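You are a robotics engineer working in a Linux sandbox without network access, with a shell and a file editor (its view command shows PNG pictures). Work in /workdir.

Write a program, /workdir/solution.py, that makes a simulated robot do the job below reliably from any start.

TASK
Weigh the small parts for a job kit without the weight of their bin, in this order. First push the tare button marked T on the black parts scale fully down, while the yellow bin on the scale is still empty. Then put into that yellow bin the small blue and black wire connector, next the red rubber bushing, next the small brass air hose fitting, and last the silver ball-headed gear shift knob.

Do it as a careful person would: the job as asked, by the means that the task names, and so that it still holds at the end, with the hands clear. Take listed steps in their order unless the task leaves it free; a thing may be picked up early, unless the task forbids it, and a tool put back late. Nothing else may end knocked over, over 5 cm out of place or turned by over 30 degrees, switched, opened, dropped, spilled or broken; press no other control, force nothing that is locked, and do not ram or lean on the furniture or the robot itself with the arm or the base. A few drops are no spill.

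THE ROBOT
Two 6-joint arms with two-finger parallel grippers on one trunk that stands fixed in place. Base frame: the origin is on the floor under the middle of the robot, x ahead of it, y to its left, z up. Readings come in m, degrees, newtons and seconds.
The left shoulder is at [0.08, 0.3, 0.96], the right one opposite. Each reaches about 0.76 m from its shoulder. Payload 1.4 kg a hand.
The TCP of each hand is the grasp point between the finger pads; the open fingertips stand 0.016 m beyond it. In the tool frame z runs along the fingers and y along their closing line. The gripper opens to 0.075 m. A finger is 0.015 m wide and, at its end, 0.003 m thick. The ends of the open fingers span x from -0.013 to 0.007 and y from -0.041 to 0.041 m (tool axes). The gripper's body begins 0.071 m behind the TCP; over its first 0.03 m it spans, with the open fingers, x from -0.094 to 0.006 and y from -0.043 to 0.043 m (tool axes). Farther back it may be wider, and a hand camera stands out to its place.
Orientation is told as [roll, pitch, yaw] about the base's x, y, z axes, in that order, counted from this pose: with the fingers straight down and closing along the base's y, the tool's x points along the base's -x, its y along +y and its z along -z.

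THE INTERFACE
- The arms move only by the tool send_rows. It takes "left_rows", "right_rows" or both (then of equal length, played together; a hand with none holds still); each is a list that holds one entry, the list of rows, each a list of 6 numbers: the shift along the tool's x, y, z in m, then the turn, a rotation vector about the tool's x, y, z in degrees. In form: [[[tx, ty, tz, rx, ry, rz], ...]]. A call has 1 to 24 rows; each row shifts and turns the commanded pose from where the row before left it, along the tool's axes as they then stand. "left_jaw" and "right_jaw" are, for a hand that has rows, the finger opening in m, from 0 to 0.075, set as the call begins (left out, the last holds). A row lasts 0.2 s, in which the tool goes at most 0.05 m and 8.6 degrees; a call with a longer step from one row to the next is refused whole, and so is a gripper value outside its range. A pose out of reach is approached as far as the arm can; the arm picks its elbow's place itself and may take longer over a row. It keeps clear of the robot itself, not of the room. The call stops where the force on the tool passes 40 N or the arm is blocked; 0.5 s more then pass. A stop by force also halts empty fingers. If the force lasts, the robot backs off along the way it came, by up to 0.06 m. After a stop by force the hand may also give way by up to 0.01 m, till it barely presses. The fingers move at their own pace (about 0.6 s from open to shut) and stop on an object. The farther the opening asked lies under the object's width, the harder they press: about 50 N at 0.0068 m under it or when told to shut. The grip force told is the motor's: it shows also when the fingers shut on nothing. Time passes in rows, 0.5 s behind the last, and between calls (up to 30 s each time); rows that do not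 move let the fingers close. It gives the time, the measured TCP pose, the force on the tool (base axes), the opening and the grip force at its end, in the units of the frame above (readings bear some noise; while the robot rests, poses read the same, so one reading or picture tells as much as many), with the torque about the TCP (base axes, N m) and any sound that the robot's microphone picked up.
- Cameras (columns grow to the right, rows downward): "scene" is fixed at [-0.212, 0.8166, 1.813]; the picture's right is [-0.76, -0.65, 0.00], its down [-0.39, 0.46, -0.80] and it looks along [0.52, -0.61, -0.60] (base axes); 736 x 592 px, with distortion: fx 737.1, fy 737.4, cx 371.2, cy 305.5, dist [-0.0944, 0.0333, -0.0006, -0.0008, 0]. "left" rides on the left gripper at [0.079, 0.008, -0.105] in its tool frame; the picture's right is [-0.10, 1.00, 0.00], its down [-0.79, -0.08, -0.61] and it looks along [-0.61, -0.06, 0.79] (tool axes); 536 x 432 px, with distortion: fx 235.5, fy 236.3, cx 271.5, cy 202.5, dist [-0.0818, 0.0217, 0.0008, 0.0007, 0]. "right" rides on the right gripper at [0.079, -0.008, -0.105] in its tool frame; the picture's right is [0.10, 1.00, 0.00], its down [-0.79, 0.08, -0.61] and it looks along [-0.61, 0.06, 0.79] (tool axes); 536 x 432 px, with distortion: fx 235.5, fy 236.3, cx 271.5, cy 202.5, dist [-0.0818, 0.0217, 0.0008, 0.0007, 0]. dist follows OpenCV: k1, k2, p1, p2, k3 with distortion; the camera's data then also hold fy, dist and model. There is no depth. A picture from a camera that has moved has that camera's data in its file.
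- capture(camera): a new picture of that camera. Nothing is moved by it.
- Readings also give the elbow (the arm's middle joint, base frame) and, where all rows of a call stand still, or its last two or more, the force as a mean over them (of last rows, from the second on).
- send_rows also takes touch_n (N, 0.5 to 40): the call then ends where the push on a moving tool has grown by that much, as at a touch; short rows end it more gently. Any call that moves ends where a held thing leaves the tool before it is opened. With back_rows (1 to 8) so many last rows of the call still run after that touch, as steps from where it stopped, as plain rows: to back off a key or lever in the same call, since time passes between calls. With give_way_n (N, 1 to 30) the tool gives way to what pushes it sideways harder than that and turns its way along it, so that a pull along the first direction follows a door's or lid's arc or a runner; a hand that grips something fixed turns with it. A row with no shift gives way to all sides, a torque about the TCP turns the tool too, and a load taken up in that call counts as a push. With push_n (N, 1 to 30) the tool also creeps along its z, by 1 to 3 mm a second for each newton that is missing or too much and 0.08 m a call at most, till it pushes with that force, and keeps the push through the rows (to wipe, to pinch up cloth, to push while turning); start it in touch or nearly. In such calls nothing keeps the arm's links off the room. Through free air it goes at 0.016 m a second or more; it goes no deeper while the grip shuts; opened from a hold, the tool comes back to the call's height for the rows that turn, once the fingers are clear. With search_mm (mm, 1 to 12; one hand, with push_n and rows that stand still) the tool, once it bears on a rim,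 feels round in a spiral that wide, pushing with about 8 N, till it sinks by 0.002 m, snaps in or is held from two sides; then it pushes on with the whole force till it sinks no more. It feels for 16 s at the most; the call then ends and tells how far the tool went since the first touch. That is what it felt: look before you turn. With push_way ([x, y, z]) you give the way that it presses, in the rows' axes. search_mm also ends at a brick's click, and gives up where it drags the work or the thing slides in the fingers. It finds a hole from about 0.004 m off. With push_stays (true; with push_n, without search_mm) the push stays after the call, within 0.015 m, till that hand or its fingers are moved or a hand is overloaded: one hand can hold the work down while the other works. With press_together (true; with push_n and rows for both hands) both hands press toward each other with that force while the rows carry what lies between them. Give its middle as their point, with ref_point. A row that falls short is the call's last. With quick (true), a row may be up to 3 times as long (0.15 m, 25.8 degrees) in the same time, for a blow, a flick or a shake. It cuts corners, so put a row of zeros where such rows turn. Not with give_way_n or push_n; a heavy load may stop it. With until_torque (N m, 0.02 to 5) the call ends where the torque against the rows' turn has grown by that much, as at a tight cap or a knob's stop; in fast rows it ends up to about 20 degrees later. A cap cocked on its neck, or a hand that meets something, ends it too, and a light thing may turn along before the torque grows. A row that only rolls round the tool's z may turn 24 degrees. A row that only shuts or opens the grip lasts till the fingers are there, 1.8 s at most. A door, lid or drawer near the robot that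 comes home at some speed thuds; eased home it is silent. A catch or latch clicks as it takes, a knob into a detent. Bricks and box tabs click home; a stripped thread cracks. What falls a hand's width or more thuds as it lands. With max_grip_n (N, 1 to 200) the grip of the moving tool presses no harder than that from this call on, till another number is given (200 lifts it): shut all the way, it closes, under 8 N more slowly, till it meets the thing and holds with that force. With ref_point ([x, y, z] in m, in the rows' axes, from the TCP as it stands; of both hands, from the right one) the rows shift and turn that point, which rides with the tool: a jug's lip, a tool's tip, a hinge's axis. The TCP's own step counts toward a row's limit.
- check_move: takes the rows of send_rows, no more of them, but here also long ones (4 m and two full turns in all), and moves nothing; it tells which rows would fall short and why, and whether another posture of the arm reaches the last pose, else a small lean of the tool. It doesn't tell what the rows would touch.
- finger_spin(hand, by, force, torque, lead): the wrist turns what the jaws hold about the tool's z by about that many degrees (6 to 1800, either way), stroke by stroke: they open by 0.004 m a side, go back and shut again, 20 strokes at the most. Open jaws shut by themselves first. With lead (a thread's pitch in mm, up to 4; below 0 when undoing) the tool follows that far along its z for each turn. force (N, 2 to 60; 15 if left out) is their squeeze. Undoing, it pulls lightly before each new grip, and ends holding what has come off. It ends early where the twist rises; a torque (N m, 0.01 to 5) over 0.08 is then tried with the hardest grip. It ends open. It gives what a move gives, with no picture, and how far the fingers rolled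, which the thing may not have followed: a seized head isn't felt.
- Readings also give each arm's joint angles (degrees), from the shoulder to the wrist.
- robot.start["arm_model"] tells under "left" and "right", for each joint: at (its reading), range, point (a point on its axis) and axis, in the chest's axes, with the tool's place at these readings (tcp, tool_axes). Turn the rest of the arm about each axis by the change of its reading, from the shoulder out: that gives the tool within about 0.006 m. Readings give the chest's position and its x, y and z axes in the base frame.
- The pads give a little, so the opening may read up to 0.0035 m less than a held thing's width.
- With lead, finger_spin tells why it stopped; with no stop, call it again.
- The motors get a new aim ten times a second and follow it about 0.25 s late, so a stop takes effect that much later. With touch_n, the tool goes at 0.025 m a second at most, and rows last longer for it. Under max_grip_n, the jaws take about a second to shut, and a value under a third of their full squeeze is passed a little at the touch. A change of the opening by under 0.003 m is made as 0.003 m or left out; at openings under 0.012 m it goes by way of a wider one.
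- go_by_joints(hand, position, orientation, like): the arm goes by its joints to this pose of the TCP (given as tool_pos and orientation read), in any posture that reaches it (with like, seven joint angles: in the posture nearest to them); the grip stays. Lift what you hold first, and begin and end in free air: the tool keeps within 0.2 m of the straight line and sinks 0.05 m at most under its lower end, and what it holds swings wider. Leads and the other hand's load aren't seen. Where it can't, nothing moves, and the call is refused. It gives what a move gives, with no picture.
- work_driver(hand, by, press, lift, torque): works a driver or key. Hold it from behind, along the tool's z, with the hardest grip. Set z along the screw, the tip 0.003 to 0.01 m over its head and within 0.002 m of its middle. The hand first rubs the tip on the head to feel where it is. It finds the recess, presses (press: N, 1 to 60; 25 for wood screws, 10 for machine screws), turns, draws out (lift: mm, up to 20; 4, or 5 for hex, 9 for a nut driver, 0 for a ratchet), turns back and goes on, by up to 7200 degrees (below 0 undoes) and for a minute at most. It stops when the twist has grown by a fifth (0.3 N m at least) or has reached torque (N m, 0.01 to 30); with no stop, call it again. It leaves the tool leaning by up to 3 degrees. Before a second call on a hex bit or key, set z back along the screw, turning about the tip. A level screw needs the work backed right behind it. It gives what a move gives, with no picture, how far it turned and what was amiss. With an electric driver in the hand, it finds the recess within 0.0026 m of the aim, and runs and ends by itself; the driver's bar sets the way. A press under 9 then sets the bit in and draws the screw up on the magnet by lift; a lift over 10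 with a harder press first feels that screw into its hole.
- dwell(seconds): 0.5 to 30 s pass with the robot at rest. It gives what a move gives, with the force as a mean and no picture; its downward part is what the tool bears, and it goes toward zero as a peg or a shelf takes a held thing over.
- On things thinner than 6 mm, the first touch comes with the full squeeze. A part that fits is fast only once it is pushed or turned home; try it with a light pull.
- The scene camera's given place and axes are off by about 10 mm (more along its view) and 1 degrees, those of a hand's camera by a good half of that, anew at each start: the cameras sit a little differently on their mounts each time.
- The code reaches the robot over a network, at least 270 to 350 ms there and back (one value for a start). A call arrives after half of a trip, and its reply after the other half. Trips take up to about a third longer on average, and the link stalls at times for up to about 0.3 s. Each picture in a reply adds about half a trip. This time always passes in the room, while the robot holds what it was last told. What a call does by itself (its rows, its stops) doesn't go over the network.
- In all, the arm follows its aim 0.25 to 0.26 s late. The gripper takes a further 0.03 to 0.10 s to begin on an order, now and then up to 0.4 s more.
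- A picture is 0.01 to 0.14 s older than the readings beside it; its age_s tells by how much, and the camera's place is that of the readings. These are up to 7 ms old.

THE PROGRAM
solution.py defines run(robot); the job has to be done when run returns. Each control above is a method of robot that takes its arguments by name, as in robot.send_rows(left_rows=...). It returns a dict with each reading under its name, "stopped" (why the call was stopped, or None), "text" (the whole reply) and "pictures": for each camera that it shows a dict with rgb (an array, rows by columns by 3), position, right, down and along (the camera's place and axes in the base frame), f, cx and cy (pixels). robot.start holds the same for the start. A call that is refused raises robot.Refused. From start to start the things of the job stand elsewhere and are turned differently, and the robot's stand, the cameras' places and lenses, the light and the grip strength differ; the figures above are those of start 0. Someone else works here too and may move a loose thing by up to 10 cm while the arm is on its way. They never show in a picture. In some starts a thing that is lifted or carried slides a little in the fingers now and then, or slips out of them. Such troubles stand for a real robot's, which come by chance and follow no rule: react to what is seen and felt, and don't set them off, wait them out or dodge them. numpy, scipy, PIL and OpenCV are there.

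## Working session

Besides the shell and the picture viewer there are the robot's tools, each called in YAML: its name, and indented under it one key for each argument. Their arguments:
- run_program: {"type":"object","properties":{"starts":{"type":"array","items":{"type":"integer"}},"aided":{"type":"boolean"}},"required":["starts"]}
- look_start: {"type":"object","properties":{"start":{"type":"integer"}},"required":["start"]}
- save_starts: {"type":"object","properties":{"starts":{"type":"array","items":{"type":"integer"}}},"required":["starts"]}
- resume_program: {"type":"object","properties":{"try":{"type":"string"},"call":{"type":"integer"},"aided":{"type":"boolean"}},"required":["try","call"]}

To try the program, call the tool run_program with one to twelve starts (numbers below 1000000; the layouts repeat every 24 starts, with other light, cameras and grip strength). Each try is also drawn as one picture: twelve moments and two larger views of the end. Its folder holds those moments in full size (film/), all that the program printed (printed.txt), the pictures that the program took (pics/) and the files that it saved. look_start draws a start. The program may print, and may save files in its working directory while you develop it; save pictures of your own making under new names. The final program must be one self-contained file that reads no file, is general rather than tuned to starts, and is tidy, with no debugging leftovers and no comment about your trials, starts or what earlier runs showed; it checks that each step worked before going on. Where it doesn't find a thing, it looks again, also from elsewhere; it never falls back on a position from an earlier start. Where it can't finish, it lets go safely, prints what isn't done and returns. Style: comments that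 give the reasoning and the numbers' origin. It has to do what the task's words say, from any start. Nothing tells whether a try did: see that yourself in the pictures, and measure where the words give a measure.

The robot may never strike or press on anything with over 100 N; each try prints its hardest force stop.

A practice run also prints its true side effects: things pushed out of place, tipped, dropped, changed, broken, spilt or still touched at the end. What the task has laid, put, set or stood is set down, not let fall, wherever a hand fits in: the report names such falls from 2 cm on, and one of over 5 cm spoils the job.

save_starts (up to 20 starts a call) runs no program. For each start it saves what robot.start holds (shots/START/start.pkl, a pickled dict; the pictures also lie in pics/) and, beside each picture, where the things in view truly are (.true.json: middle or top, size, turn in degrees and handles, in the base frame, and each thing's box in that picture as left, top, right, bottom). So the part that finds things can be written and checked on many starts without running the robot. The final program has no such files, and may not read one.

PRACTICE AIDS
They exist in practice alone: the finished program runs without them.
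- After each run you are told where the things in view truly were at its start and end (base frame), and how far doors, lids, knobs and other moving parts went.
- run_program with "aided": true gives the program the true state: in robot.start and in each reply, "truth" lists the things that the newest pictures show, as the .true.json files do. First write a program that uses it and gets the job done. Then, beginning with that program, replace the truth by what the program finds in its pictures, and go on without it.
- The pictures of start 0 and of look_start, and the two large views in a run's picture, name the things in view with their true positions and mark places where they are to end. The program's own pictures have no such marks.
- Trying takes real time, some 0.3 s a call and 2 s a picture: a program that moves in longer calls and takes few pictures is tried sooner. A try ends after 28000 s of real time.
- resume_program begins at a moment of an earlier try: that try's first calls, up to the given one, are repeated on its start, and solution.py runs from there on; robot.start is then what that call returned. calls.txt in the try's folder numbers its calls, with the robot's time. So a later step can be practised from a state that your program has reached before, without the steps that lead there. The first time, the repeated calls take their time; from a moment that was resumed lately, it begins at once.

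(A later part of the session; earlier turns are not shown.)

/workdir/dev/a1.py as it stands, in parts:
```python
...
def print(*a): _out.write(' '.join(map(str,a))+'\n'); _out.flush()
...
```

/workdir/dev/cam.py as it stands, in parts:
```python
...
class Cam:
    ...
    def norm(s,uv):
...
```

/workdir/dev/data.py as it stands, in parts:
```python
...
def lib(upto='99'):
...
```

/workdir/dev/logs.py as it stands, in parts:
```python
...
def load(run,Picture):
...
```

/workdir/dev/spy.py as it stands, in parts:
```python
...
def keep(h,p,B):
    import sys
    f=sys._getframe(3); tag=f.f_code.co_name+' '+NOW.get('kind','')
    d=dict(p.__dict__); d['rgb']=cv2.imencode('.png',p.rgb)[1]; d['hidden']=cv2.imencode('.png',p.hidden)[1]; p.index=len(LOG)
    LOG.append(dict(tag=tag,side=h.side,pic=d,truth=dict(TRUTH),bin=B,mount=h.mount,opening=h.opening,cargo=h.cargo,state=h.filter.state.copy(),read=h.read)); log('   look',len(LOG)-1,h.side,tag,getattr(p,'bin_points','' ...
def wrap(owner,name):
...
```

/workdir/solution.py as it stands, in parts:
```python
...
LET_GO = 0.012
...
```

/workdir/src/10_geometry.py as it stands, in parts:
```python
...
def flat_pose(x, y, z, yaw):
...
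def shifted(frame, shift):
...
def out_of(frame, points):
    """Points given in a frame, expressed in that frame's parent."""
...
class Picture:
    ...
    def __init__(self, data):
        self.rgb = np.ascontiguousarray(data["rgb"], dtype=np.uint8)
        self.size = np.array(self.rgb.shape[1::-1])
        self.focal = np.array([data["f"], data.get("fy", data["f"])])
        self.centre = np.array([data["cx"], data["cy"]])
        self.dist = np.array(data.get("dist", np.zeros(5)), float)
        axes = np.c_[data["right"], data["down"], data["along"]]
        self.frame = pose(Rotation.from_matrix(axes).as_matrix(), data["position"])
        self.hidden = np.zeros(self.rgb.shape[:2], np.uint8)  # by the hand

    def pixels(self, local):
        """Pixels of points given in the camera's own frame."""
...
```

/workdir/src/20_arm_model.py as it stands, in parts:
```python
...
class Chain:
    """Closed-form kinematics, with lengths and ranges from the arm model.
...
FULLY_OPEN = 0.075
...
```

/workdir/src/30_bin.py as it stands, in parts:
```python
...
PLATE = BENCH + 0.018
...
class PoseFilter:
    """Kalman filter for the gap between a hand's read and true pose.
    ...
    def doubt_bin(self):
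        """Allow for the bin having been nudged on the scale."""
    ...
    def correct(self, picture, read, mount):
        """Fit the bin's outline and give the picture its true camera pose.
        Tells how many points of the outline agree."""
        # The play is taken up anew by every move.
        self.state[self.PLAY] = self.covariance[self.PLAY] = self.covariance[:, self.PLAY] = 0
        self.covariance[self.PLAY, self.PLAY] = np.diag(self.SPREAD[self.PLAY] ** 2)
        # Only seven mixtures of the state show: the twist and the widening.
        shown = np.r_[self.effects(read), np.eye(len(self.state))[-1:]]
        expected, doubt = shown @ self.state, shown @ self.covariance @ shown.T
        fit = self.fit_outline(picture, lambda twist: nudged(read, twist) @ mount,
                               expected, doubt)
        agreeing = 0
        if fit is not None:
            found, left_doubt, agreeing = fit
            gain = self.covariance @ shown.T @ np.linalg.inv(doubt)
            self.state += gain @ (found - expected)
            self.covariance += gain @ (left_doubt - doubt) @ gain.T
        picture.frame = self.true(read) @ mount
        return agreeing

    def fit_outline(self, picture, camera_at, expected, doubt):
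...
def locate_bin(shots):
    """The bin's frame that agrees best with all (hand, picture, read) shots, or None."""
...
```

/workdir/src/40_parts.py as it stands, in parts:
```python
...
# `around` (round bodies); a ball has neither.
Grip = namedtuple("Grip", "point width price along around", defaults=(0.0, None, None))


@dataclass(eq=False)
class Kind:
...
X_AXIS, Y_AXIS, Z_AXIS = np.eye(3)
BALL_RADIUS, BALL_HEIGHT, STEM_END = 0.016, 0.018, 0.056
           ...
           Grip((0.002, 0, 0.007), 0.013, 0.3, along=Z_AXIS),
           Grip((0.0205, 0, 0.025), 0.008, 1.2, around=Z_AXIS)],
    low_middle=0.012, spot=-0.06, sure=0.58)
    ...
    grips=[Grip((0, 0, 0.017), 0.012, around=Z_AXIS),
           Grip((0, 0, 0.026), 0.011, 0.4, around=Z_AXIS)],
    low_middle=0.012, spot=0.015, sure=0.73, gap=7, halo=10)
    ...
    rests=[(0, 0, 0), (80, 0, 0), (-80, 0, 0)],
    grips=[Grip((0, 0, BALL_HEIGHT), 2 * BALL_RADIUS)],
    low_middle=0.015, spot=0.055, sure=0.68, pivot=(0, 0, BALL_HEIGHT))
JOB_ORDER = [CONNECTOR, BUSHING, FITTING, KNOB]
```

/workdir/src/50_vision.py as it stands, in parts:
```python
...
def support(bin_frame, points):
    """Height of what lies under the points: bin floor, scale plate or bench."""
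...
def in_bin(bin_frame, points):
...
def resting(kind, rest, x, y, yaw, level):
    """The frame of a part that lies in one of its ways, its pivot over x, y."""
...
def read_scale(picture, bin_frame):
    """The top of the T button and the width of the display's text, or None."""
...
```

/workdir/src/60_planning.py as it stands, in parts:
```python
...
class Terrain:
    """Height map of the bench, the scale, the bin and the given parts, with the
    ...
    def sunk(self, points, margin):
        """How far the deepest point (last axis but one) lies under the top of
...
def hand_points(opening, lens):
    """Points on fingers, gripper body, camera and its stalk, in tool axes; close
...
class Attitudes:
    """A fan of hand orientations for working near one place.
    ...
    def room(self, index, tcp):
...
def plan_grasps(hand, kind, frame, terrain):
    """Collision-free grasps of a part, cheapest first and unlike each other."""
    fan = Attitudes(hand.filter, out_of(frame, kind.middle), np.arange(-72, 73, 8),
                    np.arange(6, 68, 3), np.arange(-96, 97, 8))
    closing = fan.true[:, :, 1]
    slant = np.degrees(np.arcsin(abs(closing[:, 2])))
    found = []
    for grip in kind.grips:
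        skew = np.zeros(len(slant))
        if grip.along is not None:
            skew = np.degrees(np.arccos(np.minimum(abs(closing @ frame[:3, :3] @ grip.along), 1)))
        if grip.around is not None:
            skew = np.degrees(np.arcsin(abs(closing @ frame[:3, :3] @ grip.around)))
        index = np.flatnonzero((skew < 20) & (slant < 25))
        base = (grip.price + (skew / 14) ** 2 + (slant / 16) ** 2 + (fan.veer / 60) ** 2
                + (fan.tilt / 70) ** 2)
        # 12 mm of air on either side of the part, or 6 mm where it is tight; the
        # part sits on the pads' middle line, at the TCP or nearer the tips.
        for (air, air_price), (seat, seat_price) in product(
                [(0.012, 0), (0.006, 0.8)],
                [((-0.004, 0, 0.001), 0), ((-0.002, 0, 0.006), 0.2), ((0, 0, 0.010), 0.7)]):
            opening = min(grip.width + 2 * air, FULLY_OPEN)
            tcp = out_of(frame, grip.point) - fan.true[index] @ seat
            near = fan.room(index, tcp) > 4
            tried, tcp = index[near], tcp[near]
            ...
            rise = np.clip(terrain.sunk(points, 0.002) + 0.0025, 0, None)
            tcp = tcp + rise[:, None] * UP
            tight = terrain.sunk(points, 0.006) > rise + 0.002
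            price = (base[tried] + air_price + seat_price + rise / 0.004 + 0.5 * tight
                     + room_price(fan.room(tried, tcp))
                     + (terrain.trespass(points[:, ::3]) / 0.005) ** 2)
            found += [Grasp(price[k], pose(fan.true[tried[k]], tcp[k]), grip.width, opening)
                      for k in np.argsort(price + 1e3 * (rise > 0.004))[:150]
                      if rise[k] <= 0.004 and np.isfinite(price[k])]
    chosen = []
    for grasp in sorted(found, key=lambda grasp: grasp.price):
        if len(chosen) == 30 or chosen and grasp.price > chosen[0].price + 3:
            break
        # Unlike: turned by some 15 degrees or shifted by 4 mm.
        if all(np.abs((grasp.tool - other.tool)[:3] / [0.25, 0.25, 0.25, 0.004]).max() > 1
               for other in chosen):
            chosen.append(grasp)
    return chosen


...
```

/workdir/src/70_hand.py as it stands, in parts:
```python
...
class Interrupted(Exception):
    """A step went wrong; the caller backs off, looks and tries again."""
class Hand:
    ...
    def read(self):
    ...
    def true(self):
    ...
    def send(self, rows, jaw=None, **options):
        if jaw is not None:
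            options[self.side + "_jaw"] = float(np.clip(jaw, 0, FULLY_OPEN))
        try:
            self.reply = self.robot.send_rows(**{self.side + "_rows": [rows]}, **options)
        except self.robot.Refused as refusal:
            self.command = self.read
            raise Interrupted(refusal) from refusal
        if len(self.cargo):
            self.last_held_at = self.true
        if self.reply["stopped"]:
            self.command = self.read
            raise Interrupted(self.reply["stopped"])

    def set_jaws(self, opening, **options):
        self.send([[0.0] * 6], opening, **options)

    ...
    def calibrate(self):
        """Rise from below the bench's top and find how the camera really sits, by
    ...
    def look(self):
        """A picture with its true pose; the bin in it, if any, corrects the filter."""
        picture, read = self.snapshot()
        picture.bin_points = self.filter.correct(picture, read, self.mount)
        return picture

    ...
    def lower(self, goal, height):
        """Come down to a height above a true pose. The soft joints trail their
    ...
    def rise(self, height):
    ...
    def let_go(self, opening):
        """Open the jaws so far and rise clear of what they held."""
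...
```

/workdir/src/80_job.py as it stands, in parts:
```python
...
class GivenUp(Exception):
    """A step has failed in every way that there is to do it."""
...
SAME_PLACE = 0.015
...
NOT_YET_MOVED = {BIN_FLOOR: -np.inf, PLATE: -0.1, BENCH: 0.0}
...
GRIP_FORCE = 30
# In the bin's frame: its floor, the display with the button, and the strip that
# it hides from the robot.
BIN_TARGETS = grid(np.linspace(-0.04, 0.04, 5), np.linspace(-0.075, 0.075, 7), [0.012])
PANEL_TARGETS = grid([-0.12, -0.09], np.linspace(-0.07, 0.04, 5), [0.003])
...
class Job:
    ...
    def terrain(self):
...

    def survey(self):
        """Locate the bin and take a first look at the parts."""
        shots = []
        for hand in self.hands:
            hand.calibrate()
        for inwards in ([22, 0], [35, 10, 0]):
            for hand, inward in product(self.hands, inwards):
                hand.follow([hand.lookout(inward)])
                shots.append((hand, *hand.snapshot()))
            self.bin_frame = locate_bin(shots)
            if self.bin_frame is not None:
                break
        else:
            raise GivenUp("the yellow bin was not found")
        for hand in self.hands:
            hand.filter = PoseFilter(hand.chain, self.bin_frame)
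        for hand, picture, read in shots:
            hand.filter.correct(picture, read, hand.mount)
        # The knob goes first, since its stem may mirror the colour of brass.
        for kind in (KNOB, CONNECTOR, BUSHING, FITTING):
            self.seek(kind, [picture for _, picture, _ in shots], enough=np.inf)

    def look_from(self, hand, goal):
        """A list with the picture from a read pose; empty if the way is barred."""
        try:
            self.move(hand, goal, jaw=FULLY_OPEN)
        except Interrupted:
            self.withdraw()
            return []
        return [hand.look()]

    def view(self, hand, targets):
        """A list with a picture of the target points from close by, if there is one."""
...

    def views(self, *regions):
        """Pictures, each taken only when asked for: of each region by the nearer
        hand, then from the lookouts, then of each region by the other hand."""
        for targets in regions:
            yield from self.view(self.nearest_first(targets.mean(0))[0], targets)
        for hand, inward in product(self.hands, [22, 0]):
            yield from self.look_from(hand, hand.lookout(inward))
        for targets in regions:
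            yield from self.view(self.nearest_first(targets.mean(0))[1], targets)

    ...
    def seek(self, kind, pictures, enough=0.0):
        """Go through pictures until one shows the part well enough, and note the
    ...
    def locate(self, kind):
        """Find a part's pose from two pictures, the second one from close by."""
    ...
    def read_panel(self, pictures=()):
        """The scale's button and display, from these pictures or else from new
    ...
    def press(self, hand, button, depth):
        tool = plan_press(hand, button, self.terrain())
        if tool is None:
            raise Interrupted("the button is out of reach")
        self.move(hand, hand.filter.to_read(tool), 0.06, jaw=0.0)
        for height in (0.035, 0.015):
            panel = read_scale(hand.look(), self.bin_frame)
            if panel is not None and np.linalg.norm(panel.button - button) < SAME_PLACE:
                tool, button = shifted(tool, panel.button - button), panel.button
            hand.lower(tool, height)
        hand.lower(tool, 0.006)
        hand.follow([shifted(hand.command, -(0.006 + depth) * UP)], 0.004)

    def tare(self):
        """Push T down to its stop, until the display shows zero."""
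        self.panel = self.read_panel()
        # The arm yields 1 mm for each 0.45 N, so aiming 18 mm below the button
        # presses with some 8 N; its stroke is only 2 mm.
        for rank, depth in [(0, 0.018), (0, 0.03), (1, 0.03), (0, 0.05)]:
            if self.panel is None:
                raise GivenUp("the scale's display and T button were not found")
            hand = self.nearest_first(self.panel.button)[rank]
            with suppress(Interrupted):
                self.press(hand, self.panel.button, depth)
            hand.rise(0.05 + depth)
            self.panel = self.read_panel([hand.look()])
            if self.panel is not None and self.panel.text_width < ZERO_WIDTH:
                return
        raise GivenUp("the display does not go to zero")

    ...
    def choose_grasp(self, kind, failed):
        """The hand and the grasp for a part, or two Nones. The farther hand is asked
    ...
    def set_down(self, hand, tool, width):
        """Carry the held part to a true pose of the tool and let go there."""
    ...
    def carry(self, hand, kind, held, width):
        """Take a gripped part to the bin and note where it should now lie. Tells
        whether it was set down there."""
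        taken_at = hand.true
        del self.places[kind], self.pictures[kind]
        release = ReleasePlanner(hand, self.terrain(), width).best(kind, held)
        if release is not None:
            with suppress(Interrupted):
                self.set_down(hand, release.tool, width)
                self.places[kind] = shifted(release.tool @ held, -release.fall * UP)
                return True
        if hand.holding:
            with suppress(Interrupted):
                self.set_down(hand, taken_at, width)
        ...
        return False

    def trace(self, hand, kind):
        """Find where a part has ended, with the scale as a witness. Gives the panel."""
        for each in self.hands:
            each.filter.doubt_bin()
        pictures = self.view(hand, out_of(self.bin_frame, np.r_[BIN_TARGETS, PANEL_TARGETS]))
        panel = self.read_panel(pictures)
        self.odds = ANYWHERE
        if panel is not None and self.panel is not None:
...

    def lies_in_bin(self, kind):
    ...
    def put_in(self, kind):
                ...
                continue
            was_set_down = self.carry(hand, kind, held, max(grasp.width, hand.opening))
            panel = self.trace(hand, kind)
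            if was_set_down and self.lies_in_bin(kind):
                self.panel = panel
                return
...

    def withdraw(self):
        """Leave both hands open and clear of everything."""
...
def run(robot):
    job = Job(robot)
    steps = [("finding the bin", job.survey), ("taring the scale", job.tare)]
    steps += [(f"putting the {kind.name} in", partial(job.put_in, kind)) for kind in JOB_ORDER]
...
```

```bash
cd /workdir/dev; cat > t6.py <<'EOF'
# feasibility of grasps for parts that lie in awkward places
from data import *; globals().update(lib('60'))
import time,types
from collections import defaultdict
rng=np.random.default_rng(int(sys.argv[1])); st=pickle.load(open('../shots/0/start.pkl','rb')); S=defaultdict(list); zone=sys.argv[2]; N=int(sys.argv[3]); bad=[]; t0=time.time()
for n in range(N):
    k=JOB_ORDER[n%4]; B=flat_pose(rng.choice([.598,.598,.648,.648,.548]),rng.choice([-.11,-.06,-.01,.04,.04]),PLATE,0); ter=Terrain(B,[],np.zeros((0,3))); sg=-1 if n%4<2 else 1
    while True:
        lo,hi=dict(side=([-.12,.09],[.06,.14]),plate=([-.125,-.08],[-.06,.08]),bin=([-.045,-.08],[.045,.08]),behind=([.06,-.1],[.15,.1]),open=([-.11,.14],[.08,.25]))[zone]
        x,y=rng.uniform(lo,hi); y*=sg; p=out_of(B,[x,y,0]); r=rng.integers(len(k.rests)); F=resting(k,k.rests[r],*p[:2],rng.uniform(0,6.28),support(B,p)); pts=out_of(F,k.body)
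        if ter.sunk(pts,0)<0.001 and (zone!='side' or ter.sunk(pts,0.004)>0.002): break
    T=Terrain(B,[(k,F)],np.r_[out_of(B,[[0,-.2,0],[0,.25,0]]),[out_of(F,k.pivot)]]); o=[]
    for side in (('right','left') if sg<0 else ('left','right')):
        h=types.SimpleNamespace(filter=PoseFilter(Chain(st,side),B),lens=np.array([0.079,0.008*(1 if side=='left' else -1),-0.105]))
        G=plan_grasps(h,k,F,T); o.append(G[0].price if G else np.inf)
        if G: break
    S[k.name].append(min(o))
    if min(o)==np.inf: bad.append((k.name,r,F,B))
for k,v in S.items(): v=np.array(v); print(zone,k,'feasible %d/%d'%(np.isfinite(v).sum(),len(v)),'price',np.percentile(v[np.isfinite(v)],[50,90]).round(1) if np.isfinite(v).any() else '', 'bad rests',[b[1].item() for b in bad if b[0]==k])
print('%.1f s each'%((time.time()-t0)/N))
pickle.dump(bad,open('/tmp/bad_%s.pkl'%zone,'wb'))
EOF
python t6.py 1 bin 80 > /tmp/a.txt & python t6.py 1 side 80 > /tmp/b.txt; wait; cat /tmp/a.txt /tmp/b.txt
```

```text
bin wire connector feasible 6/20 price [2.6 3.5] bad rests [3, 0, 0, 3, 1, 1, 1, 3, 1, 1, 3, 0, 1, 3]
bin rubber bushing feasible 6/20 price [2.6 3.8] bad rests [1, 2, 0, 2, 1, 1, 1, 2, 2, 2, 1, 1, 1, 2]
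bin air fitting feasible 8/20 price [2.1 5.1] bad rests [1, 0, 0, 1, 1, 1, 1, 0, 1, 1, 1, 1]
bin shift knob feasible 7/20 price [2.7 3.6] bad rests [0, 0, 0, 2, 1, 0, 1, 1, 0, 2, 0, 0, 0]
0.3 s each
side wire connector feasible 16/20 price [2.6 6.1] bad rests [3, 1, 3, 3]
side rubber bushing feasible 19/20 price [1.8 3.9] bad rests [2]
side air fitting feasible 9/20 price [2.2 4.5] bad rests [0, 0, 1, 1, 0, 0, 1, 0, 1, 1, 0]
side shift knob feasible 17/20 price [1.5 3.6] bad rests [2, 1, 0]
0.3 s each
```

```bash
cd /workdir/dev; cat > t9.py <<'EOF'
from data import *; globals().update(lib('60'))
import time,types
st=pickle.load(open('../shots/0/start.pkl','rb')); K={k.name:k for k in JOB_ORDER}
def any_grasp(hand,kind,frame,terrain,SK=20,SL=25,airs=(.012,.006),margin=.002,clear=.0025,RISE=.004,hs=8,ts=3,rs=8,RM=96,HM=72,TM=68,seats=((-0.004, 0, 0.001),(-0.002, 0, 0.006),(0, 0, 0.010)),extra={},ROOM=4):
    fan = Attitudes(hand.filter, out_of(frame, kind.middle), np.arange(-HM, HM+1, hs), np.arange(6, TM, ts), np.arange(-RM, RM+1, rs))
    closing = fan.true[:, :, 1]; slant = np.degrees(np.arcsin(abs(closing[:, 2])))
    for grip in kind.grips+extra.get(kind.name,[]):
        skew = np.zeros(len(slant))
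        if grip.along is not None: skew = np.degrees(np.arccos(np.minimum(abs(closing @ frame[:3, :3] @ grip.along), 1)))
        if grip.around is not None: skew = np.degrees(np.arcsin(abs(closing @ frame[:3, :3] @ grip.around)))
        index = np.flatnonzero((skew < SK) & (slant < SL))
        for air,seat in product(airs,seats):
            opening = min(grip.width + 2 * air, FULLY_OPEN); tcp = out_of(frame, grip.point) - fan.true[index] @ seat
            near = fan.room(index, tcp) > ROOM; tried, tcp = index[near], tcp[near]
            if not len(tried): continue
            points = fan.points(tried, tcp, hand_points(opening, hand.lens))
            if ((terrain.sunk(points, margin) + clear)<=RISE).any(): return True
    return False
EX={'air fitting':[Grip((0,0,0.019),0.038,along=Z_AXIS),Grip((0,0,0.032),0.010,around=Z_AXIS),Grip((0,0,0.006),0.018,around=Z_AXIS)],'shift knob':[Grip((0.035,0,0.01),0.008,along=Y_AXIS),Grip((0.035,0,0.01),0.014,along=Z_AXIS),Grip((0,0,0.022),0.031)],'wire connector':[Grip((-0.016,0,0.006),0.017,along=Y_AXIS),Grip((0.016,0,0.007),0.02,along=Y_AXIS),Grip((-0.016,0,0.006),0.011,along=Z_AXIS)]}
V=dict(base={},air=dict(airs=(.003,)),margin=dict(margin=0,clear=.001),ang=dict(SK=35,SL=45),extra=dict(extra=EX),wide=dict(HM=96,TM=80,RM=112),all=dict(airs=(.003,),margin=0,clear=.001,SK=35,SL=45,extra=EX),noex=dict(airs=(.003,),margin=0,clear=.001,SK=35,SL=45),nomargin=dict(airs=(.004,),SK=35,SL=45,extra=EX))
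bad=pickle.load(open('/tmp/bad_%s.pkl'%sys.argv[1],'rb'))
for name,kw in V.items():
    got={k:0 for k in K}
    for n,r,F,B in bad:
        k=K[n]; T=Terrain(B,[(k,F)],np.zeros((0,3)))
        got[n]+=any(any_grasp(types.SimpleNamespace(filter=PoseFilter(Chain(st,side),B),lens=np.array([0.079,0.008*(1 if side=='left' else -1),-0.105])),k,F,T,**kw) for side in ('left','right'))
    print(sys.argv[1],name,list(got.values()),'of',[sum(b[0]==k for b in bad) for k in K])
EOF
python t9.py bin > /tmp/a.txt & python t9.py side > /tmp/b.txt; wait; cat /tmp/a.txt /tmp/b.txt
```

```text
bin base [0, 0, 0, 0] of [14, 14, 12, 13]
bin air [0, 0, 0, 0] of [14, 14, 12, 13]
bin margin [9, 9, 7, 12] of [14, 14, 12, 13]
bin ang [3, 0, 0, 0] of [14, 14, 12, 13]
bin extra [2, 0, 3, 2] of [14, 14, 12, 13]
bin wide [0, 0, 0, 0] of [14, 14, 12, 13]
bin all [8, 5, 6, 9] of [14, 14, 12, 13]
bin noex [5, 5, 4, 7] of [14, 14, 12, 13]
bin nomargin [1, 0, 1, 2] of [14, 14, 12, 13]
side base [0, 0, 0, 0] of [4, 1, 11, 3]
side air [0, 0, 0, 0] of [4, 1, 11, 3]
side margin [3, 0, 8, 1] of [4, 1, 11, 3]
side ang [1, 0, 3, 1] of [4, 1, 11, 3]
side extra [1, 0, 4, 1] of [4, 1, 11, 3]
side wide [0, 0, 0, 0] of [4, 1, 11, 3]
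side all [2, 0, 7, 1] of [4, 1, 11, 3]
side noex [1, 0, 5, 1] of [4, 1, 11, 3]
side nomargin [1, 0, 1, 0] of [4, 1, 11, 3]
```

```bash
cd /workdir/runs; cat 010*/out.txt 011*/out.txt | grep "   look" | awk '{t=$4; n[t]++; if ($NF==0) z[t]++; if ($NF>0 && ($NF<m[t]||!(t in m))) m[t]=$NF} END {for (k in n) print k, n[k], z[k]+0, m[k]}'; cat 011_start35/out.txt | head -75
```

```text
seek 32 0 
tare 8 0 
press 16 0 
new 114 4 
set_down 31 0 
grip 65 10 
view 78 0 
mount 0.79
mount 0.92
mount 1.00
bin ([599, -9], np.float64(0.3)) [0.598, -0.01, 0.986]
   look 0 left seek  
   look 1 left seek  
   look 2 right seek  
   look 3 right seek  
     ft knob match 0.89 credit 0.21 [-67, 171, -1] yaw 27 tilt 0
     ft knob match 0.85 credit 0.17 [-65, 170, -1] yaw 26 tilt 0
  seek shift knob [-67, 171, -1] yaw 27 tilt 0 pic 0 truth [-68, 171, -1] yaw 22 tilt 0
     nnector match 0.77 credit 0.19 [-68, -171, -2] yaw -67 tilt 0
     nnector match 0.77 credit 0.19 [-68, -171, -2] yaw -66 tilt 0
     nnector match 0.87 credit 0.29 [-69, -169, -2] yaw -67 tilt 0
     nnector match 0.86 credit 0.28 [-69, -169, -2] yaw -66 tilt 0
     nnector match 0.84 credit 0.26 [-69, -171, -2] yaw -65 tilt 0
     nnector match 0.83 credit 0.25 [-69, -171, -2] yaw -68 tilt 0
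  seek wire connector [-69, -169, -2] yaw -67 tilt 0 pic 2 truth [-70, -169, -1] yaw -69 tilt 0
     bushing match 0.94 credit 0.16 [20, -179, -5] yaw -96 tilt 0
     bushing match 0.94 credit 0.16 [21, -179, -5] yaw -83 tilt 0
  seek rubber bushing [21, -179, -5] yaw -83 tilt 0 pic 3 truth [21, -178, -5] yaw 148 tilt 0
     fitting match 0.86 credit 0.13 [-78, 335, 1] yaw -85 tilt 0
     fitting match 0.85 credit 0.12 [-76, 336, 1] yaw -73 tilt 0
     fitting match 0.65 credit -0.08 [-76, 339, 1] yaw -67 tilt 0
  seek air fitting [-78, 335, 1] yaw -85 tilt 0 pic 0 truth [-77, 334, 1] yaw -127 tilt 0
   look 4 right view  83
   panel ([-104, -56, 3], 46, True)
   look 5 right press  132
   panel ([-105, -55, 3], 46, True)
   look 6 right press  98
   panel ([-105, -55, 3], 46, True)
  pressed right [-1, 0, -1] [4.0, 3.1, 9.9]
   look 7 right tare  109
   panel ([-105, -55, 3], 28, True)
LOCATE wire connector clock 56.1
   look 8 right view connector 74
     nnector match 0.83 credit 0.42 [-68, -170, -2] yaw -65 tilt 0
     nnector match 0.83 credit 0.42 [-68, -171, -2] yaw -67 tilt 0
  seek wire connector [-68, -170, -2] yaw -65 tilt 0 pic 8 truth [-70, -169, -1] yaw -69 tilt 0
  located [-68, -170, -2] yaw -64 tilt 0 truth [-70, -169, -1] yaw -69 tilt 0
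  plan price 4.5 w8 open32 right h-21 t38 r2 room49 cpu 14
   look 9 right grip connector 0
   aim 0.86 [0, 0, 1]
   look 10 right grip connector 0
   aim 0.87 [0, 0, -1]
   lower 0 err [1, 0, -1] [0, 0, 0] lag [1, 2, -3]
  gripped 0.0068 42.3
  set down right h1 t46 r-4 room17 [-2, -34, 25] yaw -37 tilt 9 fall 10
   look 11 right set_down connector 49
   lower 0.0 err [0, -1, -4] [0, 0, 0] lag [0, 2, -8]
   look 12 right view connector 157
   panel ([-104, -56, 3], 39, True)
   change 2.00
     nnector match 0.55 credit 0.26 [-6, -34, 19] yaw -31 tilt 0
     nnector match 0.54 credit 0.25 [-5, -33, 19] yaw -34 tilt 0
  seek wire connector [-6, -34, 19] yaw -31 tilt 0 pic 12 truth [-6, -33, 20] yaw -38 tilt 0
LOCATE rubber bushing clock 116.5
   look 13 right view bushing 94
     bushing match 0.97 credit 0.36 [21, -179, -5] yaw -73 tilt 0
     bushing match 0.66 credit -0.12 [105, -55, -1] yaw -20 tilt 96
  seek rubber bushing [21, -179, -5] yaw -73 tilt 0 pic 13 truth [21, -178, -5] yaw 148 tilt 0
  located [21, -179, -5] yaw -89 tilt 0 truth [21, -178, -5] yaw 148 tilt 0
  plan price 3.2 w33 open57 right h26 t39 r-2 room33 cpu 4
   look 14 right grip bushing 65
   aim 0.92 [0, 0, 0]
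   lower 0.025 err [0, 0, -16] [0, 2, 0] lag [-1, 1, -7]
   look 15 right grip bushing 70
   aim 0.94 [0, 0, 0]
   lower 0 err [0, -1, 1] [0, 0, 0] lag [-1, 0, -7]
  gripped 0.027 25.0
  set down right h25 t45 r20 room15 [13, 7, 22] yaw -107 tilt 16 fall 6
   look 16 right set_down bushing 63
   lower 0.0 err [-1, 0, -2] [0, 0, 0] lag [-1, 2, -8]
   look 17 right view bushing 154
   panel ([-104, -56, 3], 40, True)
```

```bash
cd /workdir; python - <<'EOF'
def sub(p,*pairs):
    s=open(p).read()
    for a,b in pairs:
        assert s.count(a)==1,(p,a,s.count(a))
        s=s.replace(a,b)
    open(p,'w').write(s)
sub('src/40_parts.py',
("""           Grip((0.0205, 0, 0.025), 0.008, 1.2, around=Z_AXIS)],""",
"""           Grip((0.0205, 0, 0.025), 0.008, 1.2, around=Z_AXIS),
           Grip((-0.016, 0, 0.006), 0.017, LAST_RESORT, along=Y_AXIS),
           Grip((-0.016, 0, 0.006), 0.011, LAST_RESORT, along=Z_AXIS)],"""),
("""           Grip((0, 0, 0.026), 0.011, 0.4, around=Z_AXIS)],""",
"""           Grip((0, 0, 0.026), 0.011, 0.4, around=Z_AXIS),
           Grip((0, 0, 0.033), 0.010, LAST_RESORT, around=Z_AXIS),
           Grip((0, 0, 0.006), 0.018, LAST_RESORT, around=Z_AXIS),
           Grip((0, 0, 0.019), 0.038, LAST_RESORT, along=Z_AXIS)],"""),
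("""    grips=[Grip((0, 0, BALL_HEIGHT), 2 * BALL_RADIUS)],""",
"""    grips=[Grip((0, 0, BALL_HEIGHT), 2 * BALL_RADIUS),
           Grip((0.03, 0, 0.01), 0.008, 2 * LAST_RESORT, along=Y_AXIS),
           Grip((0.03, 0, 0.01), 0.014, 2 * LAST_RESORT, along=Z_AXIS)],"""),
("""Grip = namedtuple("Grip", "point width price along around", defaults=(0.0, None, None))
""","""Grip = namedtuple("Grip", "point width price along around", defaults=(0.0, None, None))
# The price of grips at an end of a part, for when it has fallen against a wall.
LAST_RESORT = 6.0
"""))
sub('src/60_planning.py',
("""    found = []
    for grip in kind.grips:
        skew = np.zeros(len(slant))
""","""    found, ceiling = [], np.inf
    for grip in kind.grips:
        skew = np.zeros(len(slant))
"""),
("""        index = np.flatnonzero((skew < 20) & (slant < 25))
        base = (grip.price + (skew / 14) ** 2 + (slant / 16) ** 2 + (fan.veer / 60) ** 2
                + (fan.tilt / 70) ** 2)
""","""        base = (grip.price + (skew / 14) ** 2 + (slant / 16) ** 2 + (fan.veer / 60) ** 2
                + (fan.tilt / 70) ** 2 + np.where((skew < 20) & (slant < 25), 0, LAST_RESORT))
"""),
("""            opening = min(grip.width + 2 * air, FULLY_OPEN)
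""","""            index = np.flatnonzero((skew < 30) & (slant < 40) & (base < ceiling))
            opening = min(grip.width + 2 * air, FULLY_OPEN)
"""),
("""                      if rise[k] <= 0.004 and np.isfinite(price[k])]
    chosen = []
    for grasp in sorted(found, key=lambda grasp: grasp.price):
        if len(chosen) == 30 or chosen and grasp.price > chosen[0].price + 3:
            break
""","""                      if rise[k] <= 0.004 and price[k] < ceiling]
            # A better release seldom makes up for more than this.
            ceiling = min((grasp.price + 3 for grasp in found), default=np.inf)
    chosen = []
    for grasp in sorted(found, key=lambda grasp: grasp.price):
        if len(chosen) == 30 or grasp.price > ceiling:
            break
"""))
EOF
cd dev; python t6.py 1 bin 80 > /tmp/a.txt & python t6.py 1 side 80 > /tmp/b.txt; wait; cat /tmp/a.txt /tmp/b.txt; python t7.py cbfk 011_start41 011_start40
```

```text
bin wire connector feasible 9/20 price [ 3.9 14.6] bad rests [3, 0, 0, 1, 1, 1, 3, 1, 1, 0, 1]
bin rubber bushing feasible 6/20 price [2.6 3.8] bad rests [1, 2, 0, 2, 1, 1, 1, 2, 2, 2, 1, 1, 1, 2]
bin air fitting feasible 13/20 price [ 6.7 17.2] bad rests [1, 0, 1, 1, 1, 1, 1]
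bin shift knob feasible 8/20 price [2.9 8.6] bad rests [0, 0, 0, 2, 1, 0, 1, 1, 2, 0, 0, 0]
0.4 s each
side wire connector feasible 17/20 price [2.7 6.9] bad rests [1, 3, 3]
side rubber bushing feasible 19/20 price [1.8 3.9] bad rests [2]
side air fitting feasible 16/20 price [ 5.  11.8] bad rests [1, 1, 1, 0]
side shift knob feasible 18/20 price [1.8 4.1] bad rests [2, 1]
0.4 s each
41 conn [ -64. -170.] g1.9 w8 o32 h   2 t 20 r  14 room 22 tres 0 xmax -2 | r5.0 fall 18 h  44 t 43 r -60 room 10 12s
41 bush [  25. -204.] g1.6 w33 o57 h  13 t 48 r  -1 room 45 tres 4 xmax 38 | r3.8 fall 9 h  31 t 52 r  22 room  4 5s
41 fitt [-112.  259.] g1.0 w11 o35 h   6 t 38 r   0 room 63 tres 7 xmax -81 | r2.2 fall 9 h -40 t 48 r -25 room 14 19s
41 knob [ 69. 123.] g4.6 w32 o44 h -21 t 50 r  -1 room 36 tres 8 xmax 83 | r3.0 fall 13 h -40 t 48 r -25 room 28 8s
40 conn [-100. -128.] g2.2 w8 o32 h  47 t 43 r  -5 room 57 tres 0 xmax -56 | r1.9 fall 12 h  -1 t 53 r  -1 room 16 13s
40 bush [ -67. -201.] g1.4 w33 o57 h  -3 t 42 r   0 room 59 tres 2 xmax -50 | r3.2 fall 10 h  35 t 53 r  25 room 13 6s
40 fitt [-24. 270.] g1.5 w11 o35 h -11 t 48 r  -1 room 41 tres 2 xmax -11 | r5.6 fall 13 h -45 t 61 r  24 room  6 7s
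40 knob [ 43. 175.] g3.6 w32 o56 h  -4 t 55 r -17 room  4 tres 0 xmax 46 | r4.7 fall 20 h -55 t 69 r  27 room 20 3s
```

```bash
cd /workdir; cat > dev/ed.py <<'EOF'
def sub(p,*pairs):
    p='/workdir/'+p; s=open(p).read()
    for a,b in pairs:
        assert s.count(a)==1,(p,a,s.count(a))
        s=s.replace(a,b)
    open(p,'w').write(s)
EOF
cd dev; python - <<'EOF'
from ed import sub
sub('src/10_geometry.py',
("""        self.hidden = np.zeros(self.rgb.shape[:2], np.uint8)  # by the hand
""","""        self.hidden = np.zeros(self.rgb.shape[:2], np.uint8)  # by the hand
        self.shows_bin = False  # where the bin is thought to be
"""))
sub('src/30_bin.py',
("""        picture.frame = self.true(read) @ mount
        return agreeing
""","""        picture.frame, picture.shows_bin = self.true(read) @ mount, fit is not None
        return agreeing
"""))
sub('src/70_hand.py',
("""        picture.bin_points = self.filter.correct(picture, read, self.mount)
""","""        self.filter.correct(picture, read, self.mount)
"""),
("""            raise Interrupted(self.reply["stopped"])
""","""            raise Interrupted(self.reply["stopped"])
        if len(self.cargo) and not self.holding:
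            raise Interrupted("the part has slipped out")
"""))
sub('src/80_job.py',
('''    def survey(self):
        """Locate the bin and take a first look at the parts."""
        shots = []
        for hand in self.hands:
            hand.calibrate()
        for inwards''','''    def get_ready(self):
        for hand in self.hands:
            hand.calibrate()
        self.survey()

    def survey(self):
        """Locate the bin and take a first look at the parts that are not in it."""
        shots, old_frame = [], self.bin_frame
        for inwards'''),
("""            self.bin_frame = locate_bin(shots)
            if self.bin_frame is not None:
                break
        else:
            raise GivenUp("the yellow bin was not found")
""","""            new_frame = locate_bin(shots)
            if new_frame is not None:
                break
        else:
            raise GivenUp("the yellow bin was not found")
        # If the bin has been moved, its contents have gone with it.
        self.places = {kind: new_frame @ np.linalg.inv(old_frame) @ frame
                       for kind, frame in self.places.items() if self.lies_in_bin(kind)}
        self.bin_frame, self.pictures, self.odds = new_frame, {}, NOT_YET_MOVED
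"""),
("""            self.seek(kind, [picture for _, picture, _ in shots], enough=np.inf)
""","""            if kind not in self.places:
                self.seek(kind, [picture for _, picture, _ in shots], enough=np.inf)
"""),
('''    def views(self, *regions):
''','''    def view_scale(self, hand):
        """The same for the bin's floor with the display. If the bin is not where it
        was, it is sought anew."""
        targets = np.r_[BIN_TARGETS, PANEL_TARGETS]
        for each in self.hands:
            each.filter.doubt_bin()
        pictures = self.view(hand, out_of(self.bin_frame, targets))
        if pictures and not pictures[0].shows_bin:
            self.withdraw()
            self.survey()
            pictures = self.view(hand, out_of(self.bin_frame, targets))
        return pictures

    def views(self, *regions):
'''),
("""        for height in (0.035, 0.015):
            panel = read_scale(hand.look(), self.bin_frame)
            if panel is not None and np.linalg.norm(panel.button - button) < SAME_PLACE:
                tool, button = shifted(tool, panel.button - button), panel.button
            hand.lower(tool, height)
""","""        for height in (0.035, 0.015):
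            picture = hand.look()
            panel = read_scale(picture, self.bin_frame)
            if panel is not None and np.linalg.norm(panel.button - button) < SAME_PLACE:
                tool, button = shifted(tool, panel.button - button), panel.button
            elif not picture.shows_bin:
                raise Interrupted("the scale is no longer where it was seen")
            hand.lower(tool, height)
"""),
("""            self.panel = self.read_panel([hand.look()])
""","""            picture = hand.look()
            self.panel = self.read_panel([picture] if picture.shows_bin else self.view_scale(hand))
"""),
("""        hand.look()
        # Coming to rest""","""        if not hand.look().shows_bin and in_bin(self.bin_frame, tool[:3, 3]):
            raise Interrupted("the bin is no longer where it was seen")
        # Coming to rest"""),
('''        """Take a gripped part to the bin and note where it should now lie. Tells
        whether it was set down there."""
''','''        """Take a gripped part to the bin, or failing that back, and note where it
        should now lie. Tells from what height it slipped out, else 0."""
'''),
("""                return True
        if hand.holding:
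            with suppress(Interrupted):
                self.set_down(hand, taken_at, width)
        x, y, _ = spot = out_of(hand.last_held_at @ held, kind.pivot)
        hand.let_go(hand.opening + LET_GO * hand.holding)
        self.places[kind] = resting(kind, kind.rests[0], x, y, 0, support(self.bin_frame, spot))
        return False
""","""                return 0.0
        if hand.holding:
            with suppress(Interrupted):
                self.set_down(hand, taken_at, width)
        x, y, z = spot = out_of(hand.last_held_at @ held, kind.pivot)
        level = support(self.bin_frame, spot)
        self.places[kind] = resting(kind, kind.rests[0], x, y, 0, level)
        hand.let_go(hand.opening + LET_GO * hand.holding)
        return z - level - kind.low_middle
"""),
("""        for each in self.hands:
            each.filter.doubt_bin()
        pictures = self.view(hand, out_of(self.bin_frame, np.r_[BIN_TARGETS, PANEL_TARGETS]))
        panel = self.read_panel(pictures)
""","""        pictures = self.view_scale(hand)
        panel = self.read_panel(pictures)
"""),
("""            was_set_down = self.carry(hand, kind, held, max(grasp.width, hand.opening))
            panel = self.trace(hand, kind)
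            if was_set_down and self.lies_in_bin(kind):
""","""            fall = self.carry(hand, kind, held, max(grasp.width, hand.opening))
            panel = self.trace(hand, kind)
            if fall < HARMLESS_FALL and self.lies_in_bin(kind):
"""),
("""# In the bin's frame: its floor""","""# Setting down in the far end of the bin may leave a fall of up to 3 cm itself,
# so a part that slips from no higher is not taken up again.
HARMLESS_FALL = 0.03
# In the bin's frame: its floor"""),
("""("finding the bin", job.survey)""","""("finding the bin", job.get_ready)"""))
sub('dev/spy.py',("getattr(p,'bin_points','')","'' if p.shows_bin else 'nobin'"))
EOF
sed -n 215,345p ../src/80_job.py
```

```text
    def tare(self):
        """Push T down to its stop, until the display shows zero."""
        self.panel = self.read_panel()
        # The arm yields 1 mm for each 0.45 N, so aiming 18 mm below the button
        # presses with some 8 N; its stroke is only 2 mm.
        for rank, depth in [(0, 0.018), (0, 0.03), (1, 0.03), (0, 0.05)]:
            if self.panel is None:
                raise GivenUp("the scale's display and T button were not found")
            hand = self.nearest_first(self.panel.button)[rank]
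            with suppress(Interrupted):
                self.press(hand, self.panel.button, depth)
            hand.rise(0.05 + depth)
            picture = hand.look()
            self.panel = self.read_panel([picture] if picture.shows_bin else self.view_scale(hand))
            if self.panel is not None and self.panel.text_width < ZERO_WIDTH:
                return
        raise GivenUp("the display does not go to zero")

    # ---- moving a part

    def choose_grasp(self, kind, failed):
        """The hand and the grasp for a part, or two Nones. The farther hand is asked
        only where the nearer one has no good way."""
        frame, plans = self.places[kind], []
        for hand in self.nearest_first(frame[:3, 3]):
            grasp = plan_transfer(hand, kind, frame, self.terrain(), failed)
            if grasp is not None:
                plans.append((hand, grasp))
                if grasp.price < 9:
                    break
        return min(plans, key=lambda plan: plan[1].price, default=(None, None))

    def grip(self, hand, kind, grasp):
        """Close the jaws on a part. Tells its pose in the tool frame."""
        planned = frame = self.places[kind]
        tool = grasp.tool
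        self.move(hand, hand.filter.to_read(tool), 0.06, jaw=grasp.opening)
        for height in (0.06, 0.025):
            hand.lower(tool, height)
            picture, spot = hand.look(), out_of(frame, kind.pivot)
            if (picture.shows(picture.project(spot[None]))[0]
                    and not behind_bin(self.bin_frame, picture.frame[:3, 3], spot)):
                match, frame = aim_at(kind, picture, frame, self.bin_frame)
                if match < kind.sure - 0.3 or apart(kind, frame, planned) > 0.01:
                    raise Interrupted("the part is no longer where it was seen")
                tool = shifted(grasp.tool, frame[:3, 3] - planned[:3, 3])
        for height in (0.008, 0):
            hand.lower(tool, height)
        hand.set_jaws(0, max_grip_n=GRIP_FORCE)
        held = np.linalg.inv(hand.true) @ frame
        hand.cargo = out_of(held, kind.body)
        if not hand.holding:
            self.failures.append((kind, frame))
            raise Interrupted("the jaws shut on nothing")
        return held

    def set_down(self, hand, tool, width):
        """Carry the held part to a true pose of the tool and let go there."""
        hand.rise(0.04)
        height = self.move(hand, hand.filter.to_read(tool), 0.04)
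        if not hand.look().shows_bin and in_bin(self.bin_frame, tool[:3, 3]):
            raise Interrupted("the bin is no longer where it was seen")
        # Coming to rest a little early is no harm: the part then lies on another.
        with suppress(Interrupted):
            for share in (0.8, 0.5, 0.2, 0):
                hand.lower(tool, share * height)
        if not hand.holding or np.linalg.norm((hand.true - tool)[:3, 3]) > 0.02:
            raise Interrupted("the part has not arrived")
        hand.let_go(width + LET_GO)

    def carry(self, hand, kind, held, width):
        """Take a gripped part to the bin, or failing that back, and note where it
        should now lie. Tells from what height it slipped out, else 0."""
        taken_at = hand.true
        del self.places[kind], self.pictures[kind]
        release = ReleasePlanner(hand, self.terrain(), width).best(kind, held)
        if release is not None:
            with suppress(Interrupted):
                self.set_down(hand, release.tool, width)
                self.places[kind] = shifted(release.tool @ held, -release.fall * UP)
                return 0.0
        if hand.holding:
            with suppress(Interrupted):
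                self.set_down(hand, taken_at, width)
        x, y, z = spot = out_of(hand.last_held_at @ held, kind.pivot)
        level = support(self.bin_frame, spot)
        self.places[kind] = resting(kind, kind.rests[0], x, y, 0, level)
        hand.let_go(hand.opening + LET_GO * hand.holding)
        return z - level - kind.low_middle

    def trace(self, hand, kind):
        """Find where a part has ended, with the scale as a witness. Gives the panel."""
        pictures = self.view_scale(hand)
        panel = self.read_panel(pictures)
        self.odds = ANYWHERE
        if panel is not None and self.panel is not None:
            changed = text_change(self.panel, panel) > NEW_READING
            self.odds = ON_THE_SCALE if changed else OFF_THE_SCALE
        # A part that weighs but does not show lies under the others.
        if not self.search(kind, pictures) and self.odds is not ON_THE_SCALE:
            raise GivenUp(f"the {kind.name} has been lost")
        return panel

    def lies_in_bin(self, kind):
        return in_bin(self.bin_frame, out_of(self.places[kind], kind.pivot))

    def put_in(self, kind):
        """Set a part down in the bin, and see that it lies there. One that has
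        fallen in is taken up again and set down, if the hand can get at it."""
        self.odds, failed = NOT_YET_MOVED, []
        for _ in range(7):
            self.locate(kind)
            hand, grasp = self.choose_grasp(kind, failed)
            if grasp is None and self.lies_in_bin(kind):
                break
            if grasp is None:
                self.failures += 2 * [(kind, self.places[kind])]
                continue
            try:
                held = self.grip(hand, kind, grasp)
            except Interrupted:
                failed.append(grasp)
                hand.let_go(grasp.opening)
                continue
            fall = self.carry(hand, kind, held, max(grasp.width, hand.opening))
            panel = self.trace(hand, kind)
            if fall < HARMLESS_FALL and self.lies_in_bin(kind):
                self.panel = panel
                return
        if not self.lies_in_bin(kind):
            raise GivenUp(f"the {kind.name} could not be gripped and carried")
```

```bash
cd /workdir/dev; python - <<'EOF'
from ed import sub
s=open('../src/80_job.py').read()
a=s.index("        self.odds, failed = NOT_YET_MOVED, []"); b=s.index("    def withdraw(self):")
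s=s[:a]+'''        self.odds, failed, fall, panel = NOT_YET_MOVED, [], 0.0, None
        for _ in range(7):
            self.locate(kind)
            hand, grasp = self.choose_grasp(kind, failed)
            if self.lies_in_bin(kind) and (grasp is None or len(failed) > 1):
                break
            if grasp is None:
                # What no hand can get at may well be something else.
                self.failures += 2 * [(kind, self.places[kind])]
                continue
            try:
                held = self.grip(hand, kind, grasp)
            except Interrupted:
                failed.append(grasp)
                hand.let_go(grasp.opening)
                continue
            fall = self.carry(hand, kind, held, max(grasp.width, hand.opening))
            panel = self.trace(hand, kind)
            if self.lies_in_bin(kind) and (fall < HARMLESS_FALL or kind not in self.pictures):
                break
            failed = failed + [grasp] if fall < HARMLESS_FALL else []
        if not self.lies_in_bin(kind):
            raise GivenUp(f"the {kind.name} could not be gripped and carried")
        if fall >= HARMLESS_FALL:
            print(f"The {kind.name} slipped and fell into the bin; it was not set down again.")
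        self.panel = panel

'''+s[b:]
open('../src/80_job.py','w').write(s)
EOF
cd ..; cat src/[0-9]*.py dev/spy.py > solution.py; python -m pyflakes solution.py 2>&1 | head; python -c "
import ast,sys; ast.parse(open('solution.py').read())"
```

```text
python3.13: No module named pyflakes
```

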